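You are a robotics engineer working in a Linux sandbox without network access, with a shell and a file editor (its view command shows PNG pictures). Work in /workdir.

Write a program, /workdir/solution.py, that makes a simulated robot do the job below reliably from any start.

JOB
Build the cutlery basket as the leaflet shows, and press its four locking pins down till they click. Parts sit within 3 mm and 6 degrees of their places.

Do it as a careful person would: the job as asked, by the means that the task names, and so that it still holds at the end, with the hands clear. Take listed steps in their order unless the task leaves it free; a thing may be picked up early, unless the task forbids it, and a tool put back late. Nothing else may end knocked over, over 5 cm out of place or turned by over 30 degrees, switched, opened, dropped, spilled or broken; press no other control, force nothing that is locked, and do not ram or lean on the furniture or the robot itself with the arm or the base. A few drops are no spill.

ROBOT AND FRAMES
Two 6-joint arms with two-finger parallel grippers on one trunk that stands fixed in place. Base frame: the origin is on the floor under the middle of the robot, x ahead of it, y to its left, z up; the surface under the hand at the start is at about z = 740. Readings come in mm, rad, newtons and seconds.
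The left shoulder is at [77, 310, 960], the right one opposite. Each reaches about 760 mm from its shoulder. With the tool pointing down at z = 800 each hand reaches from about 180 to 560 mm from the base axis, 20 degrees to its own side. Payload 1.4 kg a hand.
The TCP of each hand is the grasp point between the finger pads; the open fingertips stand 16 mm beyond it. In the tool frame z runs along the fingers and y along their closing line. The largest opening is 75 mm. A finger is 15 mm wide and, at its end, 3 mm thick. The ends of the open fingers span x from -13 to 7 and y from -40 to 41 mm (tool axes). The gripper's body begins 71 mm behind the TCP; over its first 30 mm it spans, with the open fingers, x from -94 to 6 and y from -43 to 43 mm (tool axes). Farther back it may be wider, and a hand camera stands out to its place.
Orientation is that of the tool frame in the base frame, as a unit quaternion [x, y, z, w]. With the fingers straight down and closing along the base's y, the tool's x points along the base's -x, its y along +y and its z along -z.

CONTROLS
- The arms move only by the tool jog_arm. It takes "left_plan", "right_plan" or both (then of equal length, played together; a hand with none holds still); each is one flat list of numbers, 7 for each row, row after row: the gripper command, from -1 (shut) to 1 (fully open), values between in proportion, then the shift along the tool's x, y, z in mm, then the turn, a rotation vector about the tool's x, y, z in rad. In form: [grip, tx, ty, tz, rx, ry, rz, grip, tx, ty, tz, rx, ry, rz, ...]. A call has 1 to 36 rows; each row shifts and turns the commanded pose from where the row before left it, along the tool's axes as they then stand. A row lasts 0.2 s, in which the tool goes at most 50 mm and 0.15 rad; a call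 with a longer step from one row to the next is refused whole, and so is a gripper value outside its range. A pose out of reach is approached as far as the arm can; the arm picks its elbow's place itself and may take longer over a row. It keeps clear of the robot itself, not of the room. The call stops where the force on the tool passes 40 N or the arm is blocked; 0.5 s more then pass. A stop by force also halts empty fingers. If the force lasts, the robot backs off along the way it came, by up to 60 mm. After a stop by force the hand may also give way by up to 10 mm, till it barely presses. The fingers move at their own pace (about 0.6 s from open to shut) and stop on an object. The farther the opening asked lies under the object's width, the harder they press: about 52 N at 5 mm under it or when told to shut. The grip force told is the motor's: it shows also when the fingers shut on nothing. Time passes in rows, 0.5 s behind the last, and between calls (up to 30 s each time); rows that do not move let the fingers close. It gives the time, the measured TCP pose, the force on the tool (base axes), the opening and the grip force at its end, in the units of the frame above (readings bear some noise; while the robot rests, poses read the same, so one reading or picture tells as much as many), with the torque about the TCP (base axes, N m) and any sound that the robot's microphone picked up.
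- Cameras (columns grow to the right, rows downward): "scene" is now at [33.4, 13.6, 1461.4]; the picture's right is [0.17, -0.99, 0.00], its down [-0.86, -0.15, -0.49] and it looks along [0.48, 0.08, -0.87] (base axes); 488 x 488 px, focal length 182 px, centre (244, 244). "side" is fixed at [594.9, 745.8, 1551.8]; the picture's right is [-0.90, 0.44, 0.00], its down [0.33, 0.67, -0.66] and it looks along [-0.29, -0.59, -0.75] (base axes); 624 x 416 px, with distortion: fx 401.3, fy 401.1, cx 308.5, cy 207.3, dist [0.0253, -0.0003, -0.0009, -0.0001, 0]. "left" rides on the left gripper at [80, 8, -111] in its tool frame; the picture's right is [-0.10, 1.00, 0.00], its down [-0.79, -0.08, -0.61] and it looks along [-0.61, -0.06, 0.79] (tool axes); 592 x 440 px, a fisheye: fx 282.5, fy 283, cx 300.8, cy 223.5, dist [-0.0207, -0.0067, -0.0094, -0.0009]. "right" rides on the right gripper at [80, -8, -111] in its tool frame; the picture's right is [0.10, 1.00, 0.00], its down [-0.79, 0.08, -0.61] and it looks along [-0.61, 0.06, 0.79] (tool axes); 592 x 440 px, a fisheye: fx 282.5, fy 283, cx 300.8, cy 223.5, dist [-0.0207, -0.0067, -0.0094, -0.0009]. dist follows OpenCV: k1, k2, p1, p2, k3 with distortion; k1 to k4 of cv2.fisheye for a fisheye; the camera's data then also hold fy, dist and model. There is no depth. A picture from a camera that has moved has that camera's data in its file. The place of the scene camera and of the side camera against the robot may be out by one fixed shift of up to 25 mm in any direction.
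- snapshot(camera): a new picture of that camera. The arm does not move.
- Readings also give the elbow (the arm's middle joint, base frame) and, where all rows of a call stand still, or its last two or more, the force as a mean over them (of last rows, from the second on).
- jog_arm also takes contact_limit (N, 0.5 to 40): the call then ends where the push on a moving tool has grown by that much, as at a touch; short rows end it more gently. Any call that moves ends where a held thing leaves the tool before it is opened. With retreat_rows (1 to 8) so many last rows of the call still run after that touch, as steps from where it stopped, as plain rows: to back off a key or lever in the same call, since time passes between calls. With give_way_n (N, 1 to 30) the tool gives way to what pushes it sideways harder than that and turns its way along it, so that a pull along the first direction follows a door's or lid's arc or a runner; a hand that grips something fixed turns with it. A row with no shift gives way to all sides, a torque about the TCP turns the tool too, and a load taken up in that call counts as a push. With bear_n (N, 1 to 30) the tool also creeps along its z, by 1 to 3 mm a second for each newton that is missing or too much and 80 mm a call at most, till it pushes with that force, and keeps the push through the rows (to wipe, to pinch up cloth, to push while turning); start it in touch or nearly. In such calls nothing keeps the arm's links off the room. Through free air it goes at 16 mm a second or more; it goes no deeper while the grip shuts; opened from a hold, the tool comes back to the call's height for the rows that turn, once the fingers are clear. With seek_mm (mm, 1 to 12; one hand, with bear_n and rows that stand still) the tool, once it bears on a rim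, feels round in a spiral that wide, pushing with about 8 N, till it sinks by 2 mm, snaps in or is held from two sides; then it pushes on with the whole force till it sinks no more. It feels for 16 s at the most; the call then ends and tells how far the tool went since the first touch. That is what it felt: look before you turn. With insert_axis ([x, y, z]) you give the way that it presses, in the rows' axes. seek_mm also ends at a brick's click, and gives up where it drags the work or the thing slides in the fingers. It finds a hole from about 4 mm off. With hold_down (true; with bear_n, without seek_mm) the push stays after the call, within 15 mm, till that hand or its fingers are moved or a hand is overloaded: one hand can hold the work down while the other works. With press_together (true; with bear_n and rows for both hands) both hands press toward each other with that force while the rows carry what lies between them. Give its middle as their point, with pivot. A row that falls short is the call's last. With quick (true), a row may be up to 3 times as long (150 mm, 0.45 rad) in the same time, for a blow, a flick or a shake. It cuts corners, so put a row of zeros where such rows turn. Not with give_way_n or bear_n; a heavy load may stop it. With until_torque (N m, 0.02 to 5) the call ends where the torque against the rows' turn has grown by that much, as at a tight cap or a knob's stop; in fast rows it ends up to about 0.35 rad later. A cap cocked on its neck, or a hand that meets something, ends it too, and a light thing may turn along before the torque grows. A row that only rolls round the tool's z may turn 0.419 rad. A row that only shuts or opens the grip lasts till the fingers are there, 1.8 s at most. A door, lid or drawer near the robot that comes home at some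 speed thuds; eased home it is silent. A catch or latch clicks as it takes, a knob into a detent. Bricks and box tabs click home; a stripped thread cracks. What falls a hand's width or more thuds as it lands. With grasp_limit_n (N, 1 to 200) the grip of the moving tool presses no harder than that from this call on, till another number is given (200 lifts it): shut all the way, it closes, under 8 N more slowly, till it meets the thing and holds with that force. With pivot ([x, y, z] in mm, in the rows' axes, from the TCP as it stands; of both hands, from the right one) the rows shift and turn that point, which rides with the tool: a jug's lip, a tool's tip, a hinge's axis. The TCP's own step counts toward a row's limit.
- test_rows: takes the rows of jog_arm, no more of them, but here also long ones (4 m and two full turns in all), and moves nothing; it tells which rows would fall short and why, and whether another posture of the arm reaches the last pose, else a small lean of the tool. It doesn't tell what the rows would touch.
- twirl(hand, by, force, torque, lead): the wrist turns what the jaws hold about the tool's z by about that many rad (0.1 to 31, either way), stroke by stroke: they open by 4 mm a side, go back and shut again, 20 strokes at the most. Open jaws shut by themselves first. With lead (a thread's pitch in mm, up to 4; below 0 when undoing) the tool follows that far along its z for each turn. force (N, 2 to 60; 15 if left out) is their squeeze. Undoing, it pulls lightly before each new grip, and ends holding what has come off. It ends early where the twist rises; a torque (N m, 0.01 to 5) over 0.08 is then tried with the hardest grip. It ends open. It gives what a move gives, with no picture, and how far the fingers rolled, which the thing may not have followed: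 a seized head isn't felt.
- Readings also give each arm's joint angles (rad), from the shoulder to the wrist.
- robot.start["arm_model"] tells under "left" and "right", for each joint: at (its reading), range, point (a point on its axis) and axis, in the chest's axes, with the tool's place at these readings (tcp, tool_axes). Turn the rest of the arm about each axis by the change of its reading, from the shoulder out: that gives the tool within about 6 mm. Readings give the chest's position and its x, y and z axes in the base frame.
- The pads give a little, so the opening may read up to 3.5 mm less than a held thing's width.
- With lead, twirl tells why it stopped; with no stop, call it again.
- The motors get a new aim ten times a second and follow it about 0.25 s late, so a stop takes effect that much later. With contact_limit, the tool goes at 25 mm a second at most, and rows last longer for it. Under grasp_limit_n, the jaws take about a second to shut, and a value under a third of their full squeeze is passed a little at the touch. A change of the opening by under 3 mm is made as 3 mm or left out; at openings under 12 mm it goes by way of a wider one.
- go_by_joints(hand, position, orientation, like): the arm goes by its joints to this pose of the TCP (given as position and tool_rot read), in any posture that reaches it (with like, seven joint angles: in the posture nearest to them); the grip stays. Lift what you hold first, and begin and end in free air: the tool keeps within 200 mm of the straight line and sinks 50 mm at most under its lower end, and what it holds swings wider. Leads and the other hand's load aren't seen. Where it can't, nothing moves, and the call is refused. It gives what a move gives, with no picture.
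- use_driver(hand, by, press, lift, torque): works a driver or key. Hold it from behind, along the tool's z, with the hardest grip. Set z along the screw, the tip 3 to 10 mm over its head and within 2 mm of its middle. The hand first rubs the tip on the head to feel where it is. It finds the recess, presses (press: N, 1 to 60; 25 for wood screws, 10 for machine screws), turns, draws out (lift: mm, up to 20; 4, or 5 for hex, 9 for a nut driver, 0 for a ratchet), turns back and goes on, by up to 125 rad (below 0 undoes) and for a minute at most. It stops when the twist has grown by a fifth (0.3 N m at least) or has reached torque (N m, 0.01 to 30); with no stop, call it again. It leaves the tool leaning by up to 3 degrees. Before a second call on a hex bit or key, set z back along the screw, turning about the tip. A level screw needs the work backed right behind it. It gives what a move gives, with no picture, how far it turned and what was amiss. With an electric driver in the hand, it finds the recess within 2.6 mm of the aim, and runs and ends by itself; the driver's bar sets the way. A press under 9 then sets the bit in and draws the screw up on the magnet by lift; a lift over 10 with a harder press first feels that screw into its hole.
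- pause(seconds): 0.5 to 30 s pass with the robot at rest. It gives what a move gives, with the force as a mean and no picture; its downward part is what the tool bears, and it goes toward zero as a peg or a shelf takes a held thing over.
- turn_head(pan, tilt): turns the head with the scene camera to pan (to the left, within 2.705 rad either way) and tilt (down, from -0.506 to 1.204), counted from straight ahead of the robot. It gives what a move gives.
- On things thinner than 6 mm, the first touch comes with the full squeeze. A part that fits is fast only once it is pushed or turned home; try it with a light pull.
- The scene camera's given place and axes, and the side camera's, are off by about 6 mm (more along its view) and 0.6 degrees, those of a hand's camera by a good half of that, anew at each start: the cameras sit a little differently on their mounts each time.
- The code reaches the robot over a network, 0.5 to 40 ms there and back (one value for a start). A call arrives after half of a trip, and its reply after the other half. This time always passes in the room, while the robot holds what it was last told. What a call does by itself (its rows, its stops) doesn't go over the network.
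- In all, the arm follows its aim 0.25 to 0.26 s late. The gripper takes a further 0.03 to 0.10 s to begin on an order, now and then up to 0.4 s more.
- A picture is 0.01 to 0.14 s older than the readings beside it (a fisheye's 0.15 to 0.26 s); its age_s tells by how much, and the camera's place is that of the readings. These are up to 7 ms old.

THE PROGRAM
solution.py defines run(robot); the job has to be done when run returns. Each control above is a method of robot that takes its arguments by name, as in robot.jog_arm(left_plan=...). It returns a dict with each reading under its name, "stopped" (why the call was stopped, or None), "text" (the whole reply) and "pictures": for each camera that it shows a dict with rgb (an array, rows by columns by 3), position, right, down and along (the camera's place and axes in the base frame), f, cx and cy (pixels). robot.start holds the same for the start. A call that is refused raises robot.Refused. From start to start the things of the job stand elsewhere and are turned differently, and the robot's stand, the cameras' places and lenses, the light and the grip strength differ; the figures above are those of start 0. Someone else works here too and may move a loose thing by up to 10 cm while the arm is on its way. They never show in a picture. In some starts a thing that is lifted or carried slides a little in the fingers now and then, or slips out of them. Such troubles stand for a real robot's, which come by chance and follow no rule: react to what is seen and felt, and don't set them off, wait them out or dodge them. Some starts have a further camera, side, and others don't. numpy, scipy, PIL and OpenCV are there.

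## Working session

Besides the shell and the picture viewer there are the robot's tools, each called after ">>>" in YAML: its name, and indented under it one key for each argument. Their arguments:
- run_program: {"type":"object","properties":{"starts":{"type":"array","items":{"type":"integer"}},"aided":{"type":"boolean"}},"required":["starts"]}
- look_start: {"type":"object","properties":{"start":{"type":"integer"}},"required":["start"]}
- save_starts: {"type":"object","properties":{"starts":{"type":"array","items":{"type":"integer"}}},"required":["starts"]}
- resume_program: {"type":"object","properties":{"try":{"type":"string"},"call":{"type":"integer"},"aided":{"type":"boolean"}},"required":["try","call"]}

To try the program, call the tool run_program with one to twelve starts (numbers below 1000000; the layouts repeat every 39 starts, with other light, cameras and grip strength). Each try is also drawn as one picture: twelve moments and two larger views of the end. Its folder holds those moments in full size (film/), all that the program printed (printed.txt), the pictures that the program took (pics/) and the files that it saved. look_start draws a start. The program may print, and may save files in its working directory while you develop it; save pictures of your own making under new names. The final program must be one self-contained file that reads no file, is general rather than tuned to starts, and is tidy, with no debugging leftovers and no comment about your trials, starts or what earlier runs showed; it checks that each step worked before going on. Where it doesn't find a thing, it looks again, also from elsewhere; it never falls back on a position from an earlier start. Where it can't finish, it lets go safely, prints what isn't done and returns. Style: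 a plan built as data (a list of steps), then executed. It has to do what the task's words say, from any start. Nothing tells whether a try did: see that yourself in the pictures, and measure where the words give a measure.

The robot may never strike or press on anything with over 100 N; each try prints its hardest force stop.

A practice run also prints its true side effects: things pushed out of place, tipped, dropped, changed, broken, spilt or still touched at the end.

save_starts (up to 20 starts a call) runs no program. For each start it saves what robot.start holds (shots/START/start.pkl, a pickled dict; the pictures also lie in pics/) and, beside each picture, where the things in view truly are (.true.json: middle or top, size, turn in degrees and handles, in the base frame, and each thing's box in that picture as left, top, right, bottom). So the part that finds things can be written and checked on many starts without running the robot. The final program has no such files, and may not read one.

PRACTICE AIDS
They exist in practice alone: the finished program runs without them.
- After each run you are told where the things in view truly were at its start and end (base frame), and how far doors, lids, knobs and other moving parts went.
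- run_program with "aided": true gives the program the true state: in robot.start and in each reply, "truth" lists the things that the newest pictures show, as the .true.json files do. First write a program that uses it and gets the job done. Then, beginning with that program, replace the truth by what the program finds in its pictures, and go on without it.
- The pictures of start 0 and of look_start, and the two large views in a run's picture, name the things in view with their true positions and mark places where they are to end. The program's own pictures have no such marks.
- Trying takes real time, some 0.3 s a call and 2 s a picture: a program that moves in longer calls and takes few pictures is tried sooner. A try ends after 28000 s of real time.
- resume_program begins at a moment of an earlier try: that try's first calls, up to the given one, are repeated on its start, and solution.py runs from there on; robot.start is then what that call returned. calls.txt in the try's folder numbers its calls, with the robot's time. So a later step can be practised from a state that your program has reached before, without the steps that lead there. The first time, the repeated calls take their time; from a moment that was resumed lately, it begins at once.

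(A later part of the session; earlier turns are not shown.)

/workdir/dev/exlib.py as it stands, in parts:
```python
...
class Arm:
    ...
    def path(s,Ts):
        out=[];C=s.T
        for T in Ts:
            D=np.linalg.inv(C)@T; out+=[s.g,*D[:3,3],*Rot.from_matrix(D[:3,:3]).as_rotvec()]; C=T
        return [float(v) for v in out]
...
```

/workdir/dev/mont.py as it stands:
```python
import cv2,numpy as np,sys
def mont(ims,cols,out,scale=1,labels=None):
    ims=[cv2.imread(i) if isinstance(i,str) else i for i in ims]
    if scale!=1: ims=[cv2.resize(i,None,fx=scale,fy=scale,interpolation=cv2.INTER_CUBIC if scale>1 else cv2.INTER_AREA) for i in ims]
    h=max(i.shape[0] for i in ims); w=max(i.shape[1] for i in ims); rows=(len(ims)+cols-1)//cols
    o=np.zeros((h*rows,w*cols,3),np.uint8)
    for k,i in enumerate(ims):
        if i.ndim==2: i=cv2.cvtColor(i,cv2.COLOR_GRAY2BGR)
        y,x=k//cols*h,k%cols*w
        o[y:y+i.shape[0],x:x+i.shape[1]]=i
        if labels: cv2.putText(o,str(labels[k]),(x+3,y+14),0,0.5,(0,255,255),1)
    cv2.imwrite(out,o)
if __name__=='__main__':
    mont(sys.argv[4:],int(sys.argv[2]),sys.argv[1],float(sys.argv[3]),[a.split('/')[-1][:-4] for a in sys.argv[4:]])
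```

```bash
cd /workdir/runs; awk -F'[][|]' '$2>=826 && $2<=886' 026_start90/log.txt | cut -c1-210; echo; awk -F'[][|]' '$2>=939 && $2<=997' 026_start90/log.txt | cut -c1-210; tail -8 026_start98/log.txt | cut -c1-200
```

```text
[826|426] FIT pin seat [426.8 -64.2 798.6] basket
[830|428]   v155 r ba:255/0.58(1.9) pi*:67/0.64 rel [ -2.    3.4 113.6] sd [0.5 0.6 0.5] in [23.8 -1.7 94.4] t-e [-3.9 -2.4  2.1] tilt 0
[837|430]   v156 l ba:164/0.73(2.0) pi*:56/0.55(3.4) rel [ -1.    2.  115.6] sd [0.3 0.5 0.4] in [24.9 -1.9 92.3] t-e [-2.4 -0.1  0. ] tilt 0
[840|431]   run 0 [1.  1.1 4.5] 
[840|432]   v157 r ba:225/0.65(1.9) pi*:67/0.52 rel [ 0.5 -1.9 89.5] sd [0.3 0.4 0.3] in [24.8 -1.8 92.5] t-e [-2.2 -0.8  0.2] tilt 3
[840|433]   v158 l ba:166/0.76 pi*:52/0.46(1.4) rel [ 1.1 -2.5 89.9] sd [0.2 0.3 0.3] in [25.5 -1.8 91.9] t-e [-1.7 -0.2 -0.2] tilt 3
[843|434]   run 0 [ 0.4 -0.   0.5] 
[843|435]   v159 r ba:218/0.65 pi*:67/0.49 rel [-0.4  0.2 88.4] sd [0.2 0.3 0.3] in [25.6 -1.8 91.9] t-e [-2.2 -0.4  0.3] tilt 3
[843|436]   v160 l ba:165/0.77 pi*:52/0.52(1.2) rel [ 0.1 -0.3 88.7] sd [0.2 0.3 0.3] in [26.1 -1.8 91.6] t-e [-1.8 -0.   0. ] tilt 3
[846|437]   run 9 [ 0.1  0.3 -7.2] 
[848|438]   push 3 [426.9 -64.  868.1] F [1.7 0.9 6.5]
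[848|439]   v161 r ba:256/0.69(1.3) pi*:67/0.50 rel [-0.6  0.8 80. ] sd [0.4 0.4 0.4] in [25.7 -1.7 92.1] t-e [-2.7 -0.2  0.7] tilt 1
[848|440]   v162 l ba:164/0.77 pi*:52/0.58(1.5) rel [ 0.  -0.  80.3] sd [0.3 0.3 0.3] in [26.5 -1.6 91.5] t-e [-2.   0.4  0.4] tilt 1
[850|442]   v163 l ba:163/0.77 pi*:52/0.67(3.1) rel [  3.1  -3.6 101.4] sd [0.4 0.7 0.8] in [28.6 -1.7 89.7] t-e [ 0.1  2.  -0.6] tilt 1
[852|443]   run 0 [0.1 0.5 0.4] 
[852|444]   RECON pin [15.  17.9 -5.2]
[852|444]   v164 r ba:211/0.65 pi*:66/0.67 rel [-17.5  15.7  88.5] sd [0.4 0.4 0.5] in [  8.6   0.2 102.4] t-e [-11.4 -10.    4.8] tilt 1
[852|445]   v165 l ba:164/0.76 pi*:74/0.07! rel [-17.5  15.7  88.5] sd [0.4 0.4 0.5] in [  8.6   0.2 102.4] t-e [-10.4 -10.    4.8] tilt 1
[855|446]   run 0 [-0.9 -1.2 -1.3] 
[855|447]   v166 r ba:257/0.67 pi*:65/0.75 rel [-1.5  1.1 88.2] sd [0.3 0.3 0.4] in [  8.7   0.5 102.4] t-e [ -9.7 -10.1   7.6] tilt 9
[855|448]   v167 l ba:165/0.76 pi*:74/0.07! rel [-1.5  1.1 88.2] sd [0.3 0.3 0.4] in [  8.7   0.5 102.4] t-e [ -9.7 -10.1   7.7] tilt 9
[858|449]   run 0 [ 1.2 -0.2  1.8] 
[858|450]   v168 r ba:260/0.67 pi*:65/0.77 rel [-0.1 -1.8 85.7] sd [0.3 0.3 0.4] in [  8.8   0.6 102.5] t-e [-10.2 -10.1   8.1] tilt 10
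[858|451]   v169 l ba:163/0.77 pi*:71/0.15! rel [-0.1 -1.8 85.7] sd [0.3 0.3 0.4] in [  8.8   0.6 102.5] t-e [-10.2  -9.1   8.1] tilt 10
[861|452]   run 0 [-0.1 -0.5 -1.1] 
[861|453]   v170 r ba:257/0.67 pi*:65/0.75 rel [-1.2  0.6 89.1] sd [0.2 0.3 0.4] in [  8.9   0.7 102.4] t-e [-10.2  -9.8   7.8] tilt 9
[861|454]   v171 l ba:165/0.77 pi*:74/0.06! rel [-1.2  0.6 89. ] sd [0.2 0.3 0.4] in [  8.9   0.7 102.4] t-e [-10.2  -9.8   7.8] tilt 9
[864|455]   run 9 [-0.2 -0.3 -0. ] 
[866|456]   push 3 [426.7 -65.1 858.9] F [ 2.2  0.8 -0.4]
[866|457]   v172 r ba:260/0.68 pi*:56/0.76 rel [ 0.4 -0.7 70.7] sd [0.6 0.7 0.5] in [  9.    0.8 102.5] t-e [-10.3  -9.8   7.2] tilt 10
[866|458]   v173 l ba:165/0.77 pi*:60/0.12! rel [ 0.3 -0.6 70.6] sd [0.6 0.7 0.5] in [  9.    0.8 102.5] t-e [-10.3  -9.8   7.3] tilt 10
[867|459]   push 0 [426.6 -64.5 859.3] F [ 1.3  0.2 -0.1]
[870|461]   push 3 [424.  -67.8 845.5] F [1.7 1.6 0.3]
[870|462]   v174 r ba:266/0.65 pi*:48/0.77 rel [ 2.6 -4.  57.9] sd [0.8 0.9 0.5] in [  9.    0.7 102.2] t-e [-10.3  -9.8   8. ] tilt 10
[870|463]   v175 l ba:163/0.77 pi*:49/0.07! rel [ 2.5 -3.9 57.8] sd [0.8 0.8 0.5] in [  9.    0.7 102.2] t-e [-10.2  -9.8   8.1] tilt 10
[872|464]   push 0 [423.6 -66.7 846.1] F [ 1.   0.3 -1. ]
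[874|466]   push 6 [418.3 -70.8 814.4] F [0.5 0.  0.7]
[877|468]   push 6 [417.  -72.4 785.9] F [0.8 0.6 1.7]
[879|469]   push 0 [420.9 -69.6 793.6] F [2.4 0.  0.2]
[880|470]   grip 40 39.4
[882|472]   v176 l ba:163/0.75 pi:38/0.00! rel [0.  0.  5.2] sd [0.4 0.4 2.5]  t-e [ -37.4 -115.8  -79.3] tilt 71
[882|473]   v177 r ba:297/0.67 pi:39/0.00! rel [0.  0.  5.2] sd [0.4 0.4 2.5]  t-e [ -37.6 -115.9  -79.3] tilt 71
[882|473] PRINT Setback: the pin isn't where it was
[883|474]   grip 40 39.4
[885|476]   grip 42 41.8
[886|477] SEEK pin [427.3 -64.5 793.5]

[939|499] FIT pin seat [427.5 -64.5 798.2] basket
[942|501]   v187 r ba:258/0.56(2.1) pi*:68/0.50 rel [  0.4  -3.  114. ] sd [1.4 1.7 0.7] in [29.2  0.9 90.5] t-e [-1.5  0.2  0.1] tilt 1
[950|503]   v188 l ba:164/0.76(1.6) pi:62/0.68(2.2) pi*:57/0.76(2.1) rel [  1.1  -3.3 114.9] sd [0.3 0.5 0.3] in [29.8  0.8 89.3] t-e [-1.3  1.8  0.1] tilt 1
[952|504]   run 0 [ 1.3 -1.5  4.4] 
[952|505]   v189 r ba:248/0.67(1.3) pi*:68/0.46 rel [-3.  -1.9 89.8] sd [0.3 0.3 0.3] in [29.7  0.9 89.4] t-e [-0.1  0.5 -0.7] tilt 1
[952|506]   v190 l ba:165/0.76 pi*:52/0.68 rel [-3.  -2.  89.8] sd [0.2 0.2 0.3] in [29.7  1.  89.3] t-e [ 0.   0.5 -0.7] tilt 1
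[955|507]   run 0 [-0.2  0.3  0.9] 
[955|508]   RECON pin [18.6 19.   2.5]
[955|508]   v191 r ba:247/0.67 pi*:61/0.66 rel [-18.5  18.7  91. ] sd [1.  1.2 1.8] in [ 3.9  1.  96.3] t-e [-8.9 -8.7 -1.1] tilt 1
[955|509]   v192 l ba:164/0.76 pi*:53/0.21! rel [-18.5  18.7  91. ] sd [1.  1.2 1.8] in [ 3.9  1.  96.3] t-e [-9.  -8.7 -1.1] tilt 1
[955|509] PRINT Setback: the right arm can't reach its goal
[957|511]   grip 42 41.8
[958|512] FIT pin seat [427.8 -64.5 798.1] basket
[958|512] PRINT Setback: the right arm can't reach the seat of the pin
[961|515]   grip 42 41.8
[962|516] FIT pin seat [ 454.5 -269.5  749.2] rail tray
[972|519]   v193 r ba:113/0.45(3.5) pi*:65/0.75(1.2) rel [-3.4 -1.  65. ] sd [0.5 0.3 0.7] in [  6.9   1.5 101.4] t-e [-13.5  -3.8   5.1] tilt 16
[975|520]   run 0 [ 1.5 -0.8  1.4] 
[975|521]   v194 r ba:93/0.61(2.4) raT:221/0.83(2.0) pi*:65/0.70 rel [-3.8 -2.6 46.8] sd [0.4 0.3 0.6] in [  6.7   1.5 101.8] t-e [-12.2  -3.6   5.1] tilt 13
[977|522]   run 0 [-1.  -0.7 -0.2] 
[977|523]   v195 r ba:95/0.60 pi*:65/0.77 rel [-0.7 -0.1 42.2] sd [0.4 0.2 0.5] in [  6.7   1.5 102.1] t-e [-12.7  -3.    5.8] tilt 13
[980|524]   run 0 [ 0.5 -0.   0.6] 
[980|525]   v196 r ba:92/0.58 pi*:65/0.70 rel [-1.5 -0.8 40.8] sd [0.3 0.2 0.5] in [  6.7   1.6 102. ] t-e [-12.1  -3.3   5.2] tilt 13
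[983|526]   run 8 [-0.5 -1.5 -1.1] 
[984|527]   push 3 [ 455.  -268.5  777.1] F [-0.1 -0.3  4.4]
[984|528]   v197 r ba:82/0.58 pi*:58/0.65 rel [-0.   0.9 27.9] sd [0.8 0.3 0.5] in [  6.3   1.5 102.3] t-e [-12.9  -3.7   6.2] tilt 13
[986|529]   push 3 [ 455.5 -268.4  777. ] F [-1.2  0.1  5.6]
[989|531]   push 6 [ 483.1 -265.7  768.6] F [ 1.5  1.6 15. ]
[990|532]   push 0 [ 484.4 -265.7  768.9] F [1.9 0.2 9.2]
[992|533]   grip 40 39.4
[993|535]   v198 r ba:82/0.56(2.0) pi:75/0.12! rel [-0.6 -0.2 20.7] sd [0.4 0.4 2.5]  t-e [-101.1    0.7  -21.7] tilt 2
[993|535] PRINT Setback: the pin isn't where it was
[994|536]   grip 40 39.4
[996|538]   grip 42 41.8
[997|539] SEEK pin [ 454.7 -269.9  769.8]
[1112|668]   TEXT heard: snap
[1113|669]   push 0 [241.7  86.5 886.9] F [1.2 0.  9.5]
[1116|671]   grip 40 40.0
[1116|672]   v262 l ba:245/0.68 pi:39/0.91 rel [-0.2  0.2 -0.6] sd [0.5 0.5 1. ]  
[1125|675]   v263 r ba:208/0.73(2.2) pi:38/0.95 pi:39/0.95(1.7) rel [-0.1  0.1 -0.9] sd [0.5 0.5 0.3]  
[1135|678]   v264 l ba:162/0.66(2.2) pi:28/0.96 rel [-0.2  0.1 -0.8] sd [0.5 0.5 0.3]  
[1140|679] PRINT The basket is built and its four pins are locked.
[1140|679] PRINT 1140.5 264 2579
```

```bash
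cd /workdir; cat src/d_world.py
```

```text
# ---------------------------------------------------------------- the filter

# How far an arm may be out: the joints' zeros, their sag under weight, the arm's foot and the tool's
# place; then the rest, which changes slowly with posture, and the gears' play, which changes fast.
ARM_DOUBT = np.array([[0.008, 0.01, 0.006, 0.037, 0.022, 0.04], [0, 0.007, 0.005, 0.1, 0.2, 0],
                      [8.5, 2, 1, 0.005, 0.012, 0.001], [0.7, 0.5, 3.5, 0.001, 0.002, 0.005],
                      [0.7, 0.7, 0.5, 0.003, 0.0035, 0.002], [0.0024, 0.0006, 0.0006, 0.001, 0.001, 0.001]])
DRIFT_TRAVEL, PLAY_TRAVEL = 0.6, 0.015
MOUNT_DOUBT = np.array([2.2, 2.2, 3.8, 0.005, 0.005, 0.005])
EDGE_DOUBT = np.diag(np.repeat([0.15, 0.0007], 3) ** 2)
MIDDLE = np.array([400.0, 0.0, 750.0])


def doubts(level, height, tilt, yaw):
    return np.array([level, level, height, tilt, tilt, yaw])


def corrected(pose, error):
    return frame(rot(error[..., 3:]) @ pose[..., :3, :3], pose[..., :3, 3] + error[..., :3])


SEAT_DOUBT = doubts(0.5, 0.7, 0.012, 0.003)


class Thing:
    """Its pose is given in the base frame or, while a hand holds it, in that tool's frame."""

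    def __init__(self, kind, pose, index, base):
        self.kind, self.shape, self.own_pose, self.index = kind, SHAPES[kind], pose, index
        self.base, self.hand, self.fit = base, None, None
        self.lost, self.locked, self.haunts, self.misses = False, False, [], []

    @property
    def pose(self):
        return self.hand.tool() @ self.own_pose if self.hand else self.own_pose

    @property
    def place(self):
        return self.pose[:3, 3]

    @property
    def root(self):
        return self.base.root if self.base else self

    @property
    def missing(self):
        return self.lost or self.root.lost

    def rides_on(self, other):
        return self is other or (self.base is not None and self.base.rides_on(other))


class Hand:
    """What is known of an arm: its readings, and how far the truth lies from them."""

    def __init__(self, side, world, start):
        self.side, self.world, self.outward = side, world, 1 if side == "left" else -1
        self.errors = np.zeros(ARM_DOUBT.size)
        self.index, self.mount_index = world.grow(ARM_DOUBT.ravel()), world.grow(MOUNT_DOUBT)
        self.joints = np.delete(start[side + "_joint angles"], 2)
        self.read(start)
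        self.mount = self.told_mount = inverse(self.read_pose) @ View(start["pictures"][side]).told_pose
        world.hands.append(self)
        slopes = np.zeros((3, len(world.cov)))
        slopes[:, self.index] = self.error_terms(np.array([0.3, 0.4, 1.5, 1.1, np.pi / 2, 0]))[:3]
        world.update(slopes, np.eye(3) / 3.5 ** 2, np.zeros(3))
        world.prior = world.cov.copy()

    def read(self, reply):
        pose = forward(self.side, np.delete(reply[self.side + "_joint angles"], 2))
        pose[:3, 3] = reply[self.side + "_position"]
        self._arrive(pose, max(0.0, reply[self.side + "_opening"]))

    def recall(self, view):
        """Takes the arm to be where it was when it took a picture."""
        self._arrive(view.told_pose @ inverse(self.told_mount), view.opening)
        view.pose = self.camera()

    def _arrive(self, pose, opening):
        joints = solve_joints(self.side, pose)[0]
        travel = abs(joints - self.joints)
        kept = np.exp(-np.concatenate([np.full(6, norm(travel) / DRIFT_TRAVEL), travel / PLAY_TRAVEL]))
        self.errors[-12:] *= kept
        self.world.fade(self.index[-12:], kept, ARM_DOUBT[-2:].ravel())
        self.joints, self.opening, self.read_pose, self.terms = joints, opening, pose, self.error_terms(joints)

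    def error_terms(self, joints):
        """The TCP's shift and the tool's turn that each of the arm's errors gives."""
        pose, motions = forward(self.side, joints), joint_motions(self.side, joints)
        here = frame(origin=pose[..., :3, 3])
        terms = [motions, motions * gravity_loads(self.side, joints)[..., None, :],
                 adjoint(frame(origin=MIDDLE)), adjoint(pose), adjoint(here), motions]
        return adjoint(inverse(here)) @ np.concatenate(np.broadcast_arrays(*terms), -1)

    def tool(self):
        return corrected(self.read_pose, self.terms @ self.errors)

    def tool_at(self, joints):
        return corrected(forward(self.side, joints), self.error_terms(joints) @ self.errors)

    def joints_for(self, pose):
        """What the joints will read when the tool is truly at a pose, and how far that is from their ends."""
        joints, margin = solve_joints(self.side, corrected(pose, -self.terms @ self.errors))
        for _ in range(2):
            joints, margin = solve_joints(self.side, corrected(pose, -self.error_terms(joints) @ self.errors))
        return joints, margin

    def parts(self):
        """The shapes that make up the arm, with their poses."""
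        _, (_, shoulder, elbow, wrist, centre, _), hinges = chain(self.side, self.joints)
        return [(gripper_shape(self.side, self.opening), self.tool()), (UPPER_ARM_ROD, along(elbow - shoulder, shoulder)),
                (FOREARM_ROD, along(elbow - wrist, wrist + 20 * Z)), (WRIST_MOTOR, along(self.outward * hinges[4], centre))]

    def camera(self):
        return self.tool() @ self.mount

    def motion(self, of_camera=False):
        """How the tool or the camera moves with the filter's state."""
        motion = np.zeros((6, len(self.world.cov)))
        motion[:, self.index] = adjoint(frame(origin=self.tool()[:3, 3])) @ self.terms
        if of_camera:
            motion[:, self.mount_index] = adjoint(self.camera())
        return motion

    def mask(self, view):
        """The part of a picture that the gripper leaves free."""
        covered = np.zeros(view.lens.shape, np.uint8)
        for way, back, pad in finger_lines(self.side, self.opening):
            corners = np.vstack([back, pad[0] + 2.2 * (pad[1] - pad[0]), pad[0], back[0] - 19 * X])
            outline = view.project(apply(inverse(self.mount), corners))
            cv2.fillPoly(covered, [np.rint(outline).astype(np.int32)], 1)
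            covered[int(outline[len(back) - 1, 1]):, 105:495] = 1
        return view.lens * (cv2.dilate(covered, np.ones((7, 7), np.uint8)) == 0)


class World:
    """The poses of all things and the arms' errors, with their joint covariance."""

    def __init__(self):
        self.cov = self.prior = np.zeros((0, 0))
        self.things, self.hands = [], []
        self.fixtures = [(STAND, np.eye(4))]
        self.daring = 0

    def forget(self):
        self.things, self.cov = [], self.prior.copy()
        for hand in self.hands:
            hand.errors, hand.mount = 0 * hand.errors, hand.told_mount

    def mistrust(self):
        """Allows that what was learnt of the arms is partly wrong."""
        self.cov[:len(self.prior), :len(self.prior)] += 0.04 * self.prior

    def grow(self, sigmas):
        index = len(self.cov) + np.arange(len(sigmas))
        self.cov = np.pad(self.cov, (0, len(sigmas)))
        self.cov[index, index] = np.square(sigmas)
        return index

    def fade(self, index, kept, sigmas):
        self.cov[index] *= kept[:, None]
        self.cov[:, index] *= kept
        self.cov[index, index] += (1 - kept ** 2) * sigmas ** 2

    def of(self, *kinds):
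        return [thing for thing in self.things if thing.kind in kinds]

    def family(self, thing):
        """A thing and all that rests on it."""
        return [rider for rider in self.things if rider.rides_on(thing)]

    def placed(self, without=()):
        """The shapes and poses of all things and arms but those named, and those that are lost."""
        arms = [part for hand in self.hands if hand not in without for part in hand.parts()]
        return [(thing.shape, thing.pose) for thing in self.things if thing not in without and not thing.missing] + arms + self.fixtures

    def solids(self, without=()):
        return Solids(self.placed(without))

    def motion(self, thing):
        motion = thing.hand.motion() if thing.hand else np.zeros((6, len(self.cov)))
        motion[:, thing.index] = adjoint(thing.pose)
        return motion

    def _tie(self, thing, pose, motion, sigmas):
        """From now on the thing's error is that motion, and a doubt of its own."""
        link = np.eye(len(self.cov))
        link[thing.index] = np.linalg.solve(adjoint(pose), motion)
        self.cov = link @ self.cov @ link.T
        self.cov[thing.index, thing.index] += np.square(sigmas)

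    def add(self, kind, pose, sigmas, base=None):
        thing = Thing(kind, pose, self.grow(np.zeros(6)), base)
        self.things.append(thing)
        self.put(thing, pose, sigmas, base)
        return thing

    def put(self, thing, pose, sigmas, base=None):
        """Forgets where a thing was; it is now believed to be at this pose, resting on base."""
        change = pose @ inverse(thing.pose)
        self._tie(thing, pose, self.motion(base) if base else np.zeros((6, len(self.cov))), sigmas)
        thing.own_pose, thing.base, thing.hand = pose, base, None
        for rider in self.things:
            if rider.base is thing:
                self.put(rider, change @ rider.pose, SEAT_DOUBT, thing)

    def turn_over(self, thing, turn):
        """Gives a thing another of the frames in which it looks the same."""
        self._tie(thing, thing.pose @ turn, self.motion(thing), np.zeros(6))
        thing.own_pose = thing.own_pose @ turn

    def hand_over(self, thing, hand, sigmas, base=None):
        """A hand takes the thing, or with None lets go of it."""
        pose = thing.pose
        self._tie(thing, pose, self.motion(thing) - (hand.motion() if hand else 0), sigmas)
        thing.own_pose, thing.hand, thing.base = inverse(hand.tool()) @ pose if hand else pose, hand, base

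    def regrip(self, thing, pose, spread):
        """The held thing now has this pose in the tool, give or take spread times a unit error."""
        self.cov[thing.index], self.cov[:, thing.index] = 0, 0
        self.cov[np.ix_(thing.index, thing.index)] = spread @ spread.T
        thing.own_pose = pose

    def loosen(self, thing, sigmas, pivot=None):
        """The thing may have moved by so much in its own or a pivot's frame, with all that rests on it."""
        spread = np.zeros((len(self.cov), 6))
        for rider in self.family(thing):
            spread[rider.index] = adjoint(inverse(rider.pose) @ (thing.pose if pivot is None else pivot)) * sigmas
        self.cov += spread @ spread.T

    def doubt(self, thing, base, points):
        """The largest standard error in where points of a thing are against another, along x, y and z."""
        motion = self.motion(thing) - (self.motion(base) if base else 0)
        slopes = adjoint(frame(origin=-apply(thing.pose, points)))[:, :3] @ motion
        return np.sqrt(dot(slopes @ self.cov, slopes)).max(0)

    def update(self, slopes, weight, pull):
        """Takes in a measurement of slopes @ state, given by its normal equations."""
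        cross = self.cov @ slopes.T
        gain = cross @ np.linalg.inv(np.eye(len(pull)) + weight @ slopes @ cross)
        self.cov -= gain @ weight @ cross.T
        self.cov = (self.cov + self.cov.T) / 2
        step = gain @ pull
        for thing in self.things:
            thing.own_pose = nudged(thing.own_pose, step[thing.index])
        for hand in self.hands:
            hand.errors += step[hand.index]
            hand.mount = nudged(hand.mount, step[hand.mount_index])

    def match(self, view, shape, pose, motion, others, mask=None, least=0.35):
        """Fits a shape to a picture and, where enough of its edges show, learns from that."""
        view.pose = view.hand.camera()
        slopes = np.linalg.solve(adjoint(pose), motion - view.hand.motion(of_camera=True))
        fit = view.fit(shape, pose, slopes @ self.cov @ slopes.T + EDGE_DOUBT, others, mask)
        if fit.points >= 12 and fit.support > least + 2.5 / fit.points + 0.025 * min(fit.leap, 5):
            soften = np.linalg.inv(np.eye(6) + fit.weight @ EDGE_DOUBT * (1 + fit.leap ** 2))
            self.update(slopes, soften @ fit.weight, soften @ fit.pull)
            fit.used = True
        return fit

    def match_thing(self, view, thing, least=0.35):
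        return self.match(view, thing.shape, thing.pose, self.motion(thing), self.solids([thing, view.hand]), None, least)

    def backing(self, views, things):
        """How well pictures bear out some things; nothing is learnt from them."""
        fits = []
        for view in views:
            view.hand.recall(view)
            fits += [self.match_thing(view, thing, least=1) for thing in things]
        return merit(fits)

    def witness(self, view, root, sigmas, bar, pivot=None):
        """A thing or a divider on it, if its support is under the bar and far better at a pose within these doubts."""
        view.pose, cov = view.hand.camera(), self.cov.copy()
        witnesses = [rider for rider in self.family(root) if rider is root or "divider" in rider.kind]
        thing = max(witnesses, key=lambda rider: len(
            view.outline(rider.shape, rider.pose, self.solids([rider, view.hand]), view.free)[0]))
        stayed = strayed = self.match_thing(view, thing, least=1)
        if stayed.support < bar:
            self.loosen(root, sigmas, pivot)
            strayed = self.match_thing(view, thing, least=1)
        self.cov = cov
        better = strayed.support > stayed.support + 0.12 and merit([strayed]) > max(merit([stayed]) + 0.1, 0.42)
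        return thing if better else None

    def reconsider(self, view, root, sigmas, bar, pivot=None):
        """Takes a thing to have moved if there is a witness to that."""
        thing, cov = self.witness(view, root, sigmas, bar, pivot), self.cov.copy()
        if thing:
            self.loosen(root, sigmas, pivot)
            self.see(view, [thing])
            self.cov = self.cov if thing.fit.used else cov

    def view_of(self, hand, picture):
        """A picture just taken; the fingers in it tell how the camera sits."""
        view = View(picture)
        view.hand, view.opening = hand, hand.opening
        hand.recall(view)
        held = Solids([(thing.shape, thing.pose) for thing in self.things if thing.hand is hand])
        self.match(view, fingers_shape(hand.side, hand.opening), hand.tool(), hand.motion(), held, view.lens, 0.45)
        view.free, view.pose = hand.mask(view), hand.camera()
        return view

    def see(self, view, things):
        view.hand.recall(view)
        for thing in things:
            for _ in range(3):
                thing.fit = self.match_thing(view, thing)
                if not thing.fit.used or thing.fit.leap < 3:
                    break
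        view.pose = view.hand.camera()

    def study(self, views, things):
        """Learns from several pictures, beginning with those that show the first of the things best."""
        views = list(views)
        while views:
            best = max(views, key=lambda view: self.backing([view], things[:1]))
            views.remove(best)
            self.see(best, things)
```

```bash
cd /workdir/runs/026_start90; python3 - <<'E'
import cv2,sys
sys.path.insert(0,'../../dev')
from mont import mont
n=['v159','v161','v164','v189','v191','v165']
mont([cv2.imread(i+'.jpg')[80:300,190:410] if i!='v165' else cv2.imread(i+'.jpg')[60:280,150:370] for i in n],3,'/tmp/m.png',2.6,n)
E
```

```text
(no output)
```

View /tmp/m.png

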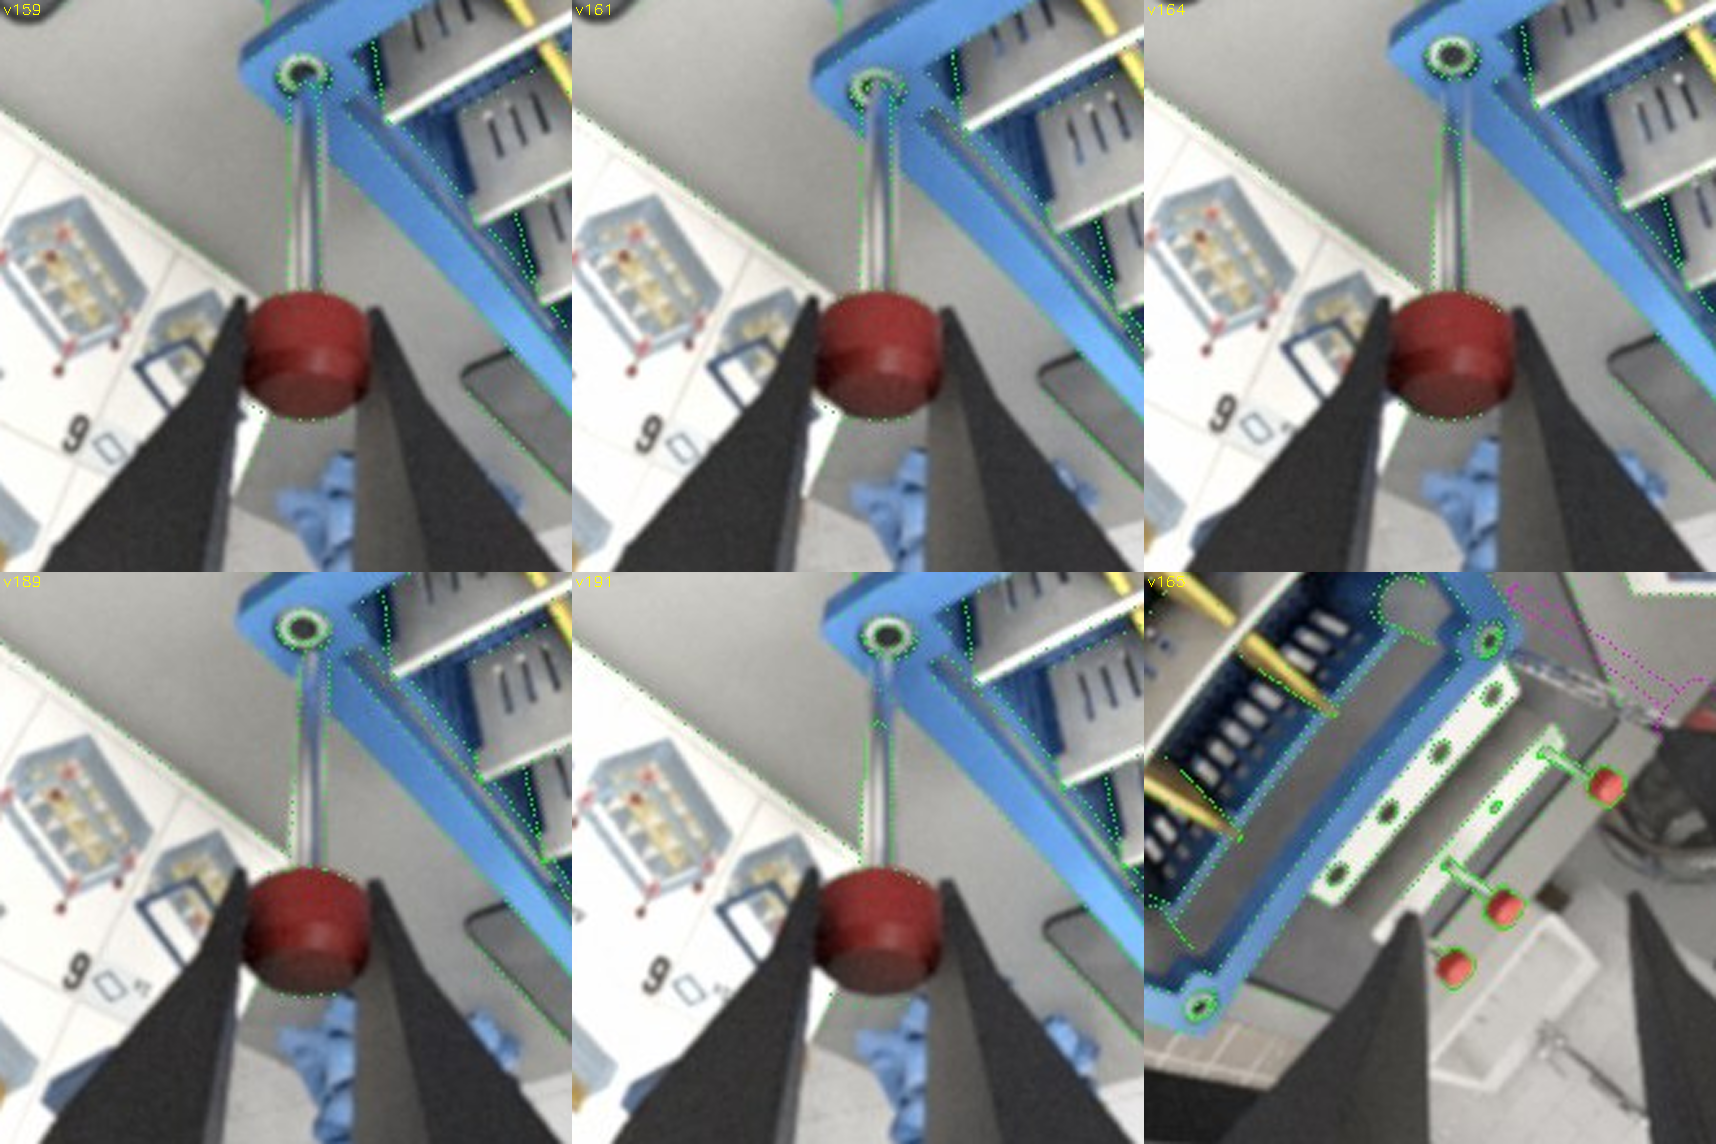

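```bash
cd /workdir/runs; for d in 022_* 024_* 025_* 026_*; do grep -B1 -A2 "RECON pin" $d/log.txt | grep -v "^--" | cut -c1-210 | sed "s/^/$d /" | grep -E "RECON|pi\*" | head -12; done | cut -c1-200 | head -90
```

```text
022_start44 [1182|619]   v231 r ba:112/0.66 pi*:56/0.69 
022_start44 [1182|620]   RECON pin [ -6.6  -0.9 -10.5]
022_start44 [1182|620]   v232 l ba:214/0.63(1.1) pi*:63/0.52 
022_start54 [1101|611]   v233 r ba:311/0.70(2.0) pi*:65/0.61 po:22/0.37! rel [ 10.4  -7.4 118.9] sd [0.5 0.6 0.7] in [23.8 -0.5 93.6] t-e [ 3.   2.9 -1.4] tilt 1
022_start54 [1108|613]   RECON pin [ 7.3  7.1 -0. ]
022_start54 [1108|613]   v234 l ba:124/0.77(1.6) raT:237/0.83(1.8) pi*:54/0.78 rel [  3.3   0.5 119.7] sd [0.6 1.6 1.2] in [13.9 -0.7 95.4] t-e [-0.9  1.2  0. ] tilt 0
022_start54 [1111|615]   RECON pin [15.9 23.  -3.9]
022_start54 [1111|615]   v235 r ba:303/0.68(1.1) pi*:60/0.72 rel [-24.8  15.5  92.8] sd [0.4 0.4 0.6] in [-12.6   4.  104.3] t-e [-10.4 -12.2   5.5] tilt 1
022_start54 [1111|616]   RECON pin [-18.8 -19.2   7.4]
022_start54 [1111|616]   v236 l ba:126/0.78 pi*:50/0.66 rel [ -5.8  -3.4 100.5] sd [0.6 1.6 1.4] in [12.4  4.3 92.1] t-e [ 0.3 -1.4 -3.6] tilt 1
022_start60 [874|487]   v176 r ba:133/0.67(1.8) pi*:68/0.58 rel [-1.2  0.7 87.4] sd [0.3 0.2 0.3] in [34.7 -0.9 87.6] t-e [1.4 2.3 1.5] tilt 4
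022_start60 [874|488]   RECON pin [2.9 3.2 0.1]
022_start60 [874|488]   v177 l ba:115/0.75 pi*:56/0.68 rel [ 1.6  4.  87.6] sd [0.3 0.5 0.4] in [31.3  1.5 88.9] t-e [-0.6  0.6  1.3] tilt 4
022_start73 [1287|687]   v263 r ba:297/0.63(1.1) pi*:65/0.67 rel [ 0.3 -1.1 87.6] sd [0.5 0.6 0.5] in [ 4.  -1.1 97.8] t-e [-3.7 -8.2  4. ] tilt 3
022_start73 [1287|688]   RECON pin [-6.  -8.4  5.2]
022_start73 [1287|688]   v264 l ba:256/0.55 pi*:59/0.68 lo:35/0.11! rel [-8.3  4.6 92.8] sd [0.6 0.6 0.4] in [13.4 -2.9 91.3] t-e [ 0.8 -1.4 -1.2] tilt 3
022_start9 [1110|572]   v213 r pi*:68/0.63 rel [ 0.2 -0.3 90.2] sd [0.4 0.4 0.3] in [78.6  0.3 43.3] t-e [-0.9  0.6 -2.1] tilt 6
022_start9 [1110|573]   RECON pin [-2.7 -3.3  4.9]
022_start9 [1110|573]   v214 l ba:139/0.61 pi*:47/0.75 rel [-3.2  2.4 94.9] sd [1.1 1.  1.1] in [76.4 -0.2 37.3] t-e [-2.  -0.2 -6.4] tilt 6
024_start70 [939|560]   RECON pin [ 2.4 -1.5  1.4]
024_start70 [939|560]   v232/233 r ba:315/0.64 pi*:66/0.57 rel [-1.7 -2.  88.3] sd [0.4 0.4 0.5] in [18.7 -1.8 95.1] t-e [-1.4  0.3  2.3] tilt 5
024_start70 [939|561]   v233/234 l ba:240/0.72 pi*:55/0.55 rel [-1.8 -1.8 88.8] sd [0.2 0.3 0.4] in [18.9 -1.8 94.6] t-e [-1.   0.6  1.9] tilt 5
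025_start39 [1138|725]   RECON pin [ 1.4 13.5 -2.9]
025_start39 [1138|725]   v317 r ba:145/0.70 pi*:67/0.56 rel [-0.3 13.6 82.9] sd [0.3 0.8 0.9] in [23.3  1.  98.4] t-e [-1.2 -7.2  2.4] tilt 3
025_start39 [1138|726]   v318 l ba:278/0.57 pi*:56/0.52 rel [-0.8 10.8 86.4] sd [0.2 0.3 0.3] in [24.5  0.8 94.2] t-e [-0.6 -3.6 -1. ] tilt 3
025_start79 [1018|568]   RECON pin [-6.6 -0.8  0.1]
025_start79 [1018|568]   v219 r ba:296/0.68(1.2) raT:133/0.00! pi*:54/0.70 rel [-9.2 -2.7 66.3] sd [1.6 1.6 0.8] in [15.7  5.3 94.6] t-e [-6.6 -5.2  5.7] tilt 11
025_start79 [1018|569]   v220 l ba:115/0.55 raT:260/0.21! pi*:50/0.41! pi:67/0.10! rel [-9.3 -2.7 66.3] sd [1.6 1.6 0.8] in [15.7  5.3 94.6] t-e [-6.7 -5.1  5.7] tilt 11
026_start90 [852|444]   RECON pin [15.  17.9 -5.2]
026_start90 [852|444]   v164 r ba:211/0.65 pi*:66/0.67 rel [-17.5  15.7  88.5] sd [0.4 0.4 0.5] in [  8.6   0.2 102.4] t-e [-11.4 -10.    4.8] tilt 1
026_start90 [852|445]   v165 l ba:164/0.76 pi*:74/0.07! rel [-17.5  15.7  88.5] sd [0.4 0.4 0.5] in [  8.6   0.2 102.4] t-e [-10.4 -10.    4.8] tilt 1
026_start90 [955|508]   RECON pin [18.6 19.   2.5]
026_start90 [955|508]   v191 r ba:247/0.67 pi*:61/0.66 rel [-18.5  18.7  91. ] sd [1.  1.2 1.8] in [ 3.9  1.  96.3] t-e [-8.9 -8.7 -1.1] tilt 1
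026_start90 [955|509]   v192 l ba:164/0.76 pi*:53/0.21! rel [-18.5  18.7  91. ] sd [1.  1.2 1.8] in [ 3.9  1.  96.3] t-e [-9.  -8.7 -1.1] tilt 1
026_start90 [1086|592]   RECON pin [-0.7  2.  -2. ]
026_start90 [1086|592]   v226 r ba:251/0.61 pi*:70/0.56 rel [-2.6 -0.4 87.1] sd [0.4 0.4 0.6] in [26.9  0.8 90.5] t-e [-2.3 -2.3  2.1] tilt 1
026_start90 [1086|593]   v227 l ba:167/0.76 pi*:54/0.56 rel [-2.2 -0.7 87.6] sd [0.2 0.2 0.3] in [27.2  0.7 89.8] t-e [-1.8 -1.7  1.5] tilt 1
```

```bash
cd /workdir; cat src/c_view.py | sed -n 95,205p; grep -n "def pin_shape" -A16 src/b_models.py
```

```text
        self.centre = np.array([picture["cx"], picture["cy"]])
        self.dist = picture["dist"]
        axes = rot(rotvec(np.transpose([picture["right"], picture["down"], picture["along"]])))
        self.pose = self.told_pose = frame(axes, picture["position"])
        self.hand, self.opening = None, 0.0
        rows, columns = np.indices(self.rgb.shape[:2])
        self.lens = (np.hypot(columns - self.centre[0], rows - self.centre[1]) < 277).astype(np.float32)
        self.lens[:2] = self.lens[-2:] = self.lens[:, :2] = self.lens[:, -2:] = 0
        self.free = self.lens

    def project(self, points):
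        """Pixels of points that are given in the camera's frame."""
        radius = np.hypot(points[..., 0], points[..., 1]) + 1e-9
        angle = np.minimum(np.arctan2(radius, points[..., 2]), 1.25)
        bent = angle * np.polyval([*self.dist[::-1], 1], angle * angle)
        return self.centre + self.focal * points[..., :2] * (bent / radius)[..., None]

    def pixels(self, points):
        return self.project(apply(inverse(self.pose), points))

    @staticmethod
    def sample(image, pixels):
        flat = pixels.reshape(-1, 2).astype(np.float32)
        padded = np.vstack([flat, np.zeros((-len(flat) % 256 or 256, 2), np.float32)]).reshape(-1, 256, 2)
        values = cv2.remap(image, padded, None, cv2.INTER_LINEAR)
        return values.reshape((-1,) + image.shape[2:])[:len(flat)].reshape(pixels.shape[:-1] + image.shape[2:])

    def outline(self, shape, pose, others, mask):
        """A shape's edge points in sight: pixel, normal, pixels per step of the pose, and their rows."""
        eye = self.pose[:3, 3]
        local = inverse(pose) @ self.pose
        rows = shape.outline(local[:3, 3])
        place, tangent, out = rows[:, :3], rows[:, 3:6], rows[:, 6:9]
        sight = unit(local[:3, 3] - place)
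        across = np.cross(sight, tangent)
        steep = norm(across) > 0.2
        across = unit(across) * np.sign(dot(across, out))[:, None]
        pixel, ahead, aside = (self.project(apply(inverse(local), p)) for p in (place, place + tangent / 4, place + across / 4))
        normal = unit((ahead - pixel)[:, ::-1] * [1, -1])
        gain = 4 * dot(aside - pixel, normal)
        normal *= np.sign(gain)[:, None]
        keep = steep & (self.sample(mask, pixel) > 0.99)
        probe = apply(pose, place + 0.4 * across + 1.5 * sight)
        keep[keep] = ~Solids([(shape, pose)]).hide(eye, probe[keep], -0.1)
        keep[keep] = ~others.hide(eye, probe[keep], 0.6)
        slopes = abs(gain)[:, None] * np.hstack([across, np.cross(place, across)])
        return pixel[keep], normal[keep], slopes[keep], rows[keep]

    def edges_near(self, pixel, normal, colours, reach, mask):
        """For each offset along the normals, the nearest edge of the right look and its strength."""
        offsets = np.arange(-reach - 2, reach + 2.1, self.STEP)
        places = pixel[:, None] + offsets[:, None] * normal[:, None]
        rgb = self.sample(self.rgb, places)
        contrast = np.zeros((len(pixel), len(offsets) - 6))
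        slope = np.zeros_like(contrast)
        for colour in np.unique(colours):
            mine = colours == colour
            line = rgb[mine]
            inside, outside = line[:, :-6], line[:, 6:]
            if colour in (GREY, STEEL):
                slope[mine] = norm(line[:, 2:-4] - line[:, 4:-2])
                plain = np.clip((0.42 - np.ptp(inside, axis=-1) / (inside.max(-1) + 20)) / 0.12, 0, 1)
                contrast[mine] = 2.4 * slope[mine] * plain / (np.maximum(inside, outside).mean(-1) + 25)
            else:
                amount = tint(line, colour)
                slope[mine] = amount[:, 2:-4] - amount[:, 4:-2]
                level = np.maximum(abs(amount[:, :-6]), abs(amount[:, 6:]))
                coloured = np.clip(amount[:, :-6] / (inside.max(-1) + 15) / 0.15 - 1, 0, 1) if colour < WHITE else 1
                contrast[mine] = 2 * slope[mine] * coloured / (level + 25)
        left, middle, right = slope[:, :-2], slope[:, 1:-1], slope[:, 2:]
        strength = np.clip((contrast[:, 1:-1] - 0.07) / 0.2, 0, 1)
        peak = (middle >= left) & (middle > right) & (strength > 0) & (self.sample(mask, places[:, 4:-4]) > 0.99)
        place = offsets[4:-4] + self.STEP * (right - left) / (2 * np.maximum(2 * middle - left - right, 1e-6))
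        index = np.arange(peak.shape[1])
        before = np.maximum.accumulate(np.where(peak, index, -999), axis=1)
        after = np.minimum.accumulate(np.where(peak, index, 999)[:, ::-1], axis=1)[:, ::-1]
        nearest = np.clip(np.where(index - before < after - index, before, after), 0, index[-1])
        return np.take_along_axis(place * peak, nearest, 1), np.take_along_axis(strength * peak, nearest, 1)

    def fit(self, shape, pose, cov, others, mask=None):
        """Fits a shape's edges, starting from a pose that is known as well as cov tells."""
        mask = self.free if mask is None else mask
        root, found, dice = root_of(cov), np.zeros(6), np.random.default_rng(0)
        for spread in (1.0, 0.25, 0.0):
            pixel, normal, slopes, rows = self.outline(shape, nudged(pose, root @ found), others, mask)
            if len(pixel) < 6:
                return Fit(np.zeros(6), np.zeros((6, 6)), np.zeros(6))
            gains = slopes @ root
            doubt = spread * np.percentile(norm(gains), 80)
            reach = int(np.clip(3 * doubt + 3, 3, 50))
            places, strengths = self.edges_near(pixel, normal, rows[:, 9], reach, mask)
            tries = found + 1.3 * spread * dice.normal(size=(int(np.clip(10 * doubt, 1, 70)), 6))
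            tries[0] = found
            products = (gains[:, :, None] * gains[:, None]).reshape(-1, 36)
            points = np.arange(len(pixel))
            worth = min(1.0, 60 / len(pixel))
            for blur in np.geomspace(max(1.2, 0.7 * doubt), 0.7, 9 if spread else 4):
                shifts = (tries - found) @ gains.T
                index = np.clip(np.rint((shifts + reach) / self.STEP).astype(int), 0, places.shape[1] - 1)
                edge = places[points, index]
                near = strengths[points, index] * np.exp(-0.5 * ((edge - shifts) / (1.3 * blur)) ** 2)
                weights = near * worth / blur ** 2
                pulls = (weights * (edge + gains @ found)) @ gains
                tries = np.linalg.solve((weights @ products).reshape(-1, 6, 6) + np.eye(6), pulls[..., None])[..., 0]
            best = np.argmax(worth * near.sum(1) - 0.4 * dot(tries, tries))
            guess, found = root @ found, tries[best]
        weights = weights[best]
        return Fit(root @ found, slopes.T @ (weights[:, None] * slopes), (weights * (edge[best] + slopes @ guess)) @ slopes,
                   len(pixel), near[best].mean())


158:def pin_shape():
159-    """The origin is at the tip."""
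160-    shape = Shape(RED)
161-    neck = PIN_LONG - HEAD_HIGH
162-    shape.barrel(2, neck, PIN_RADIUS, colour=STEEL, step=3)
163-    shape.barrel(neck, PIN_LONG - 2, HEAD_RADIUS, step=2.5)
164-    shape.ring(neck * Z, HEAD_RADIUS, -Z, count=28)
165-    shape.ring((PIN_LONG - 2) * Z, HEAD_RADIUS, count=28)
166-    shape.ring(0.7 * Z, PIN_RADIUS - 0.7, -Z, count=12, colour=STEEL)
167-    return shape
168-
169-
170-def tray_shape(racks):
171-    shape = Shape(DARK)
172-    x, y = TRAY_HALF
173-    shape.solid((-x, -y, 0), (x, y, TRAY_FLOOR))
174-    for sign in (-1, 1):
```

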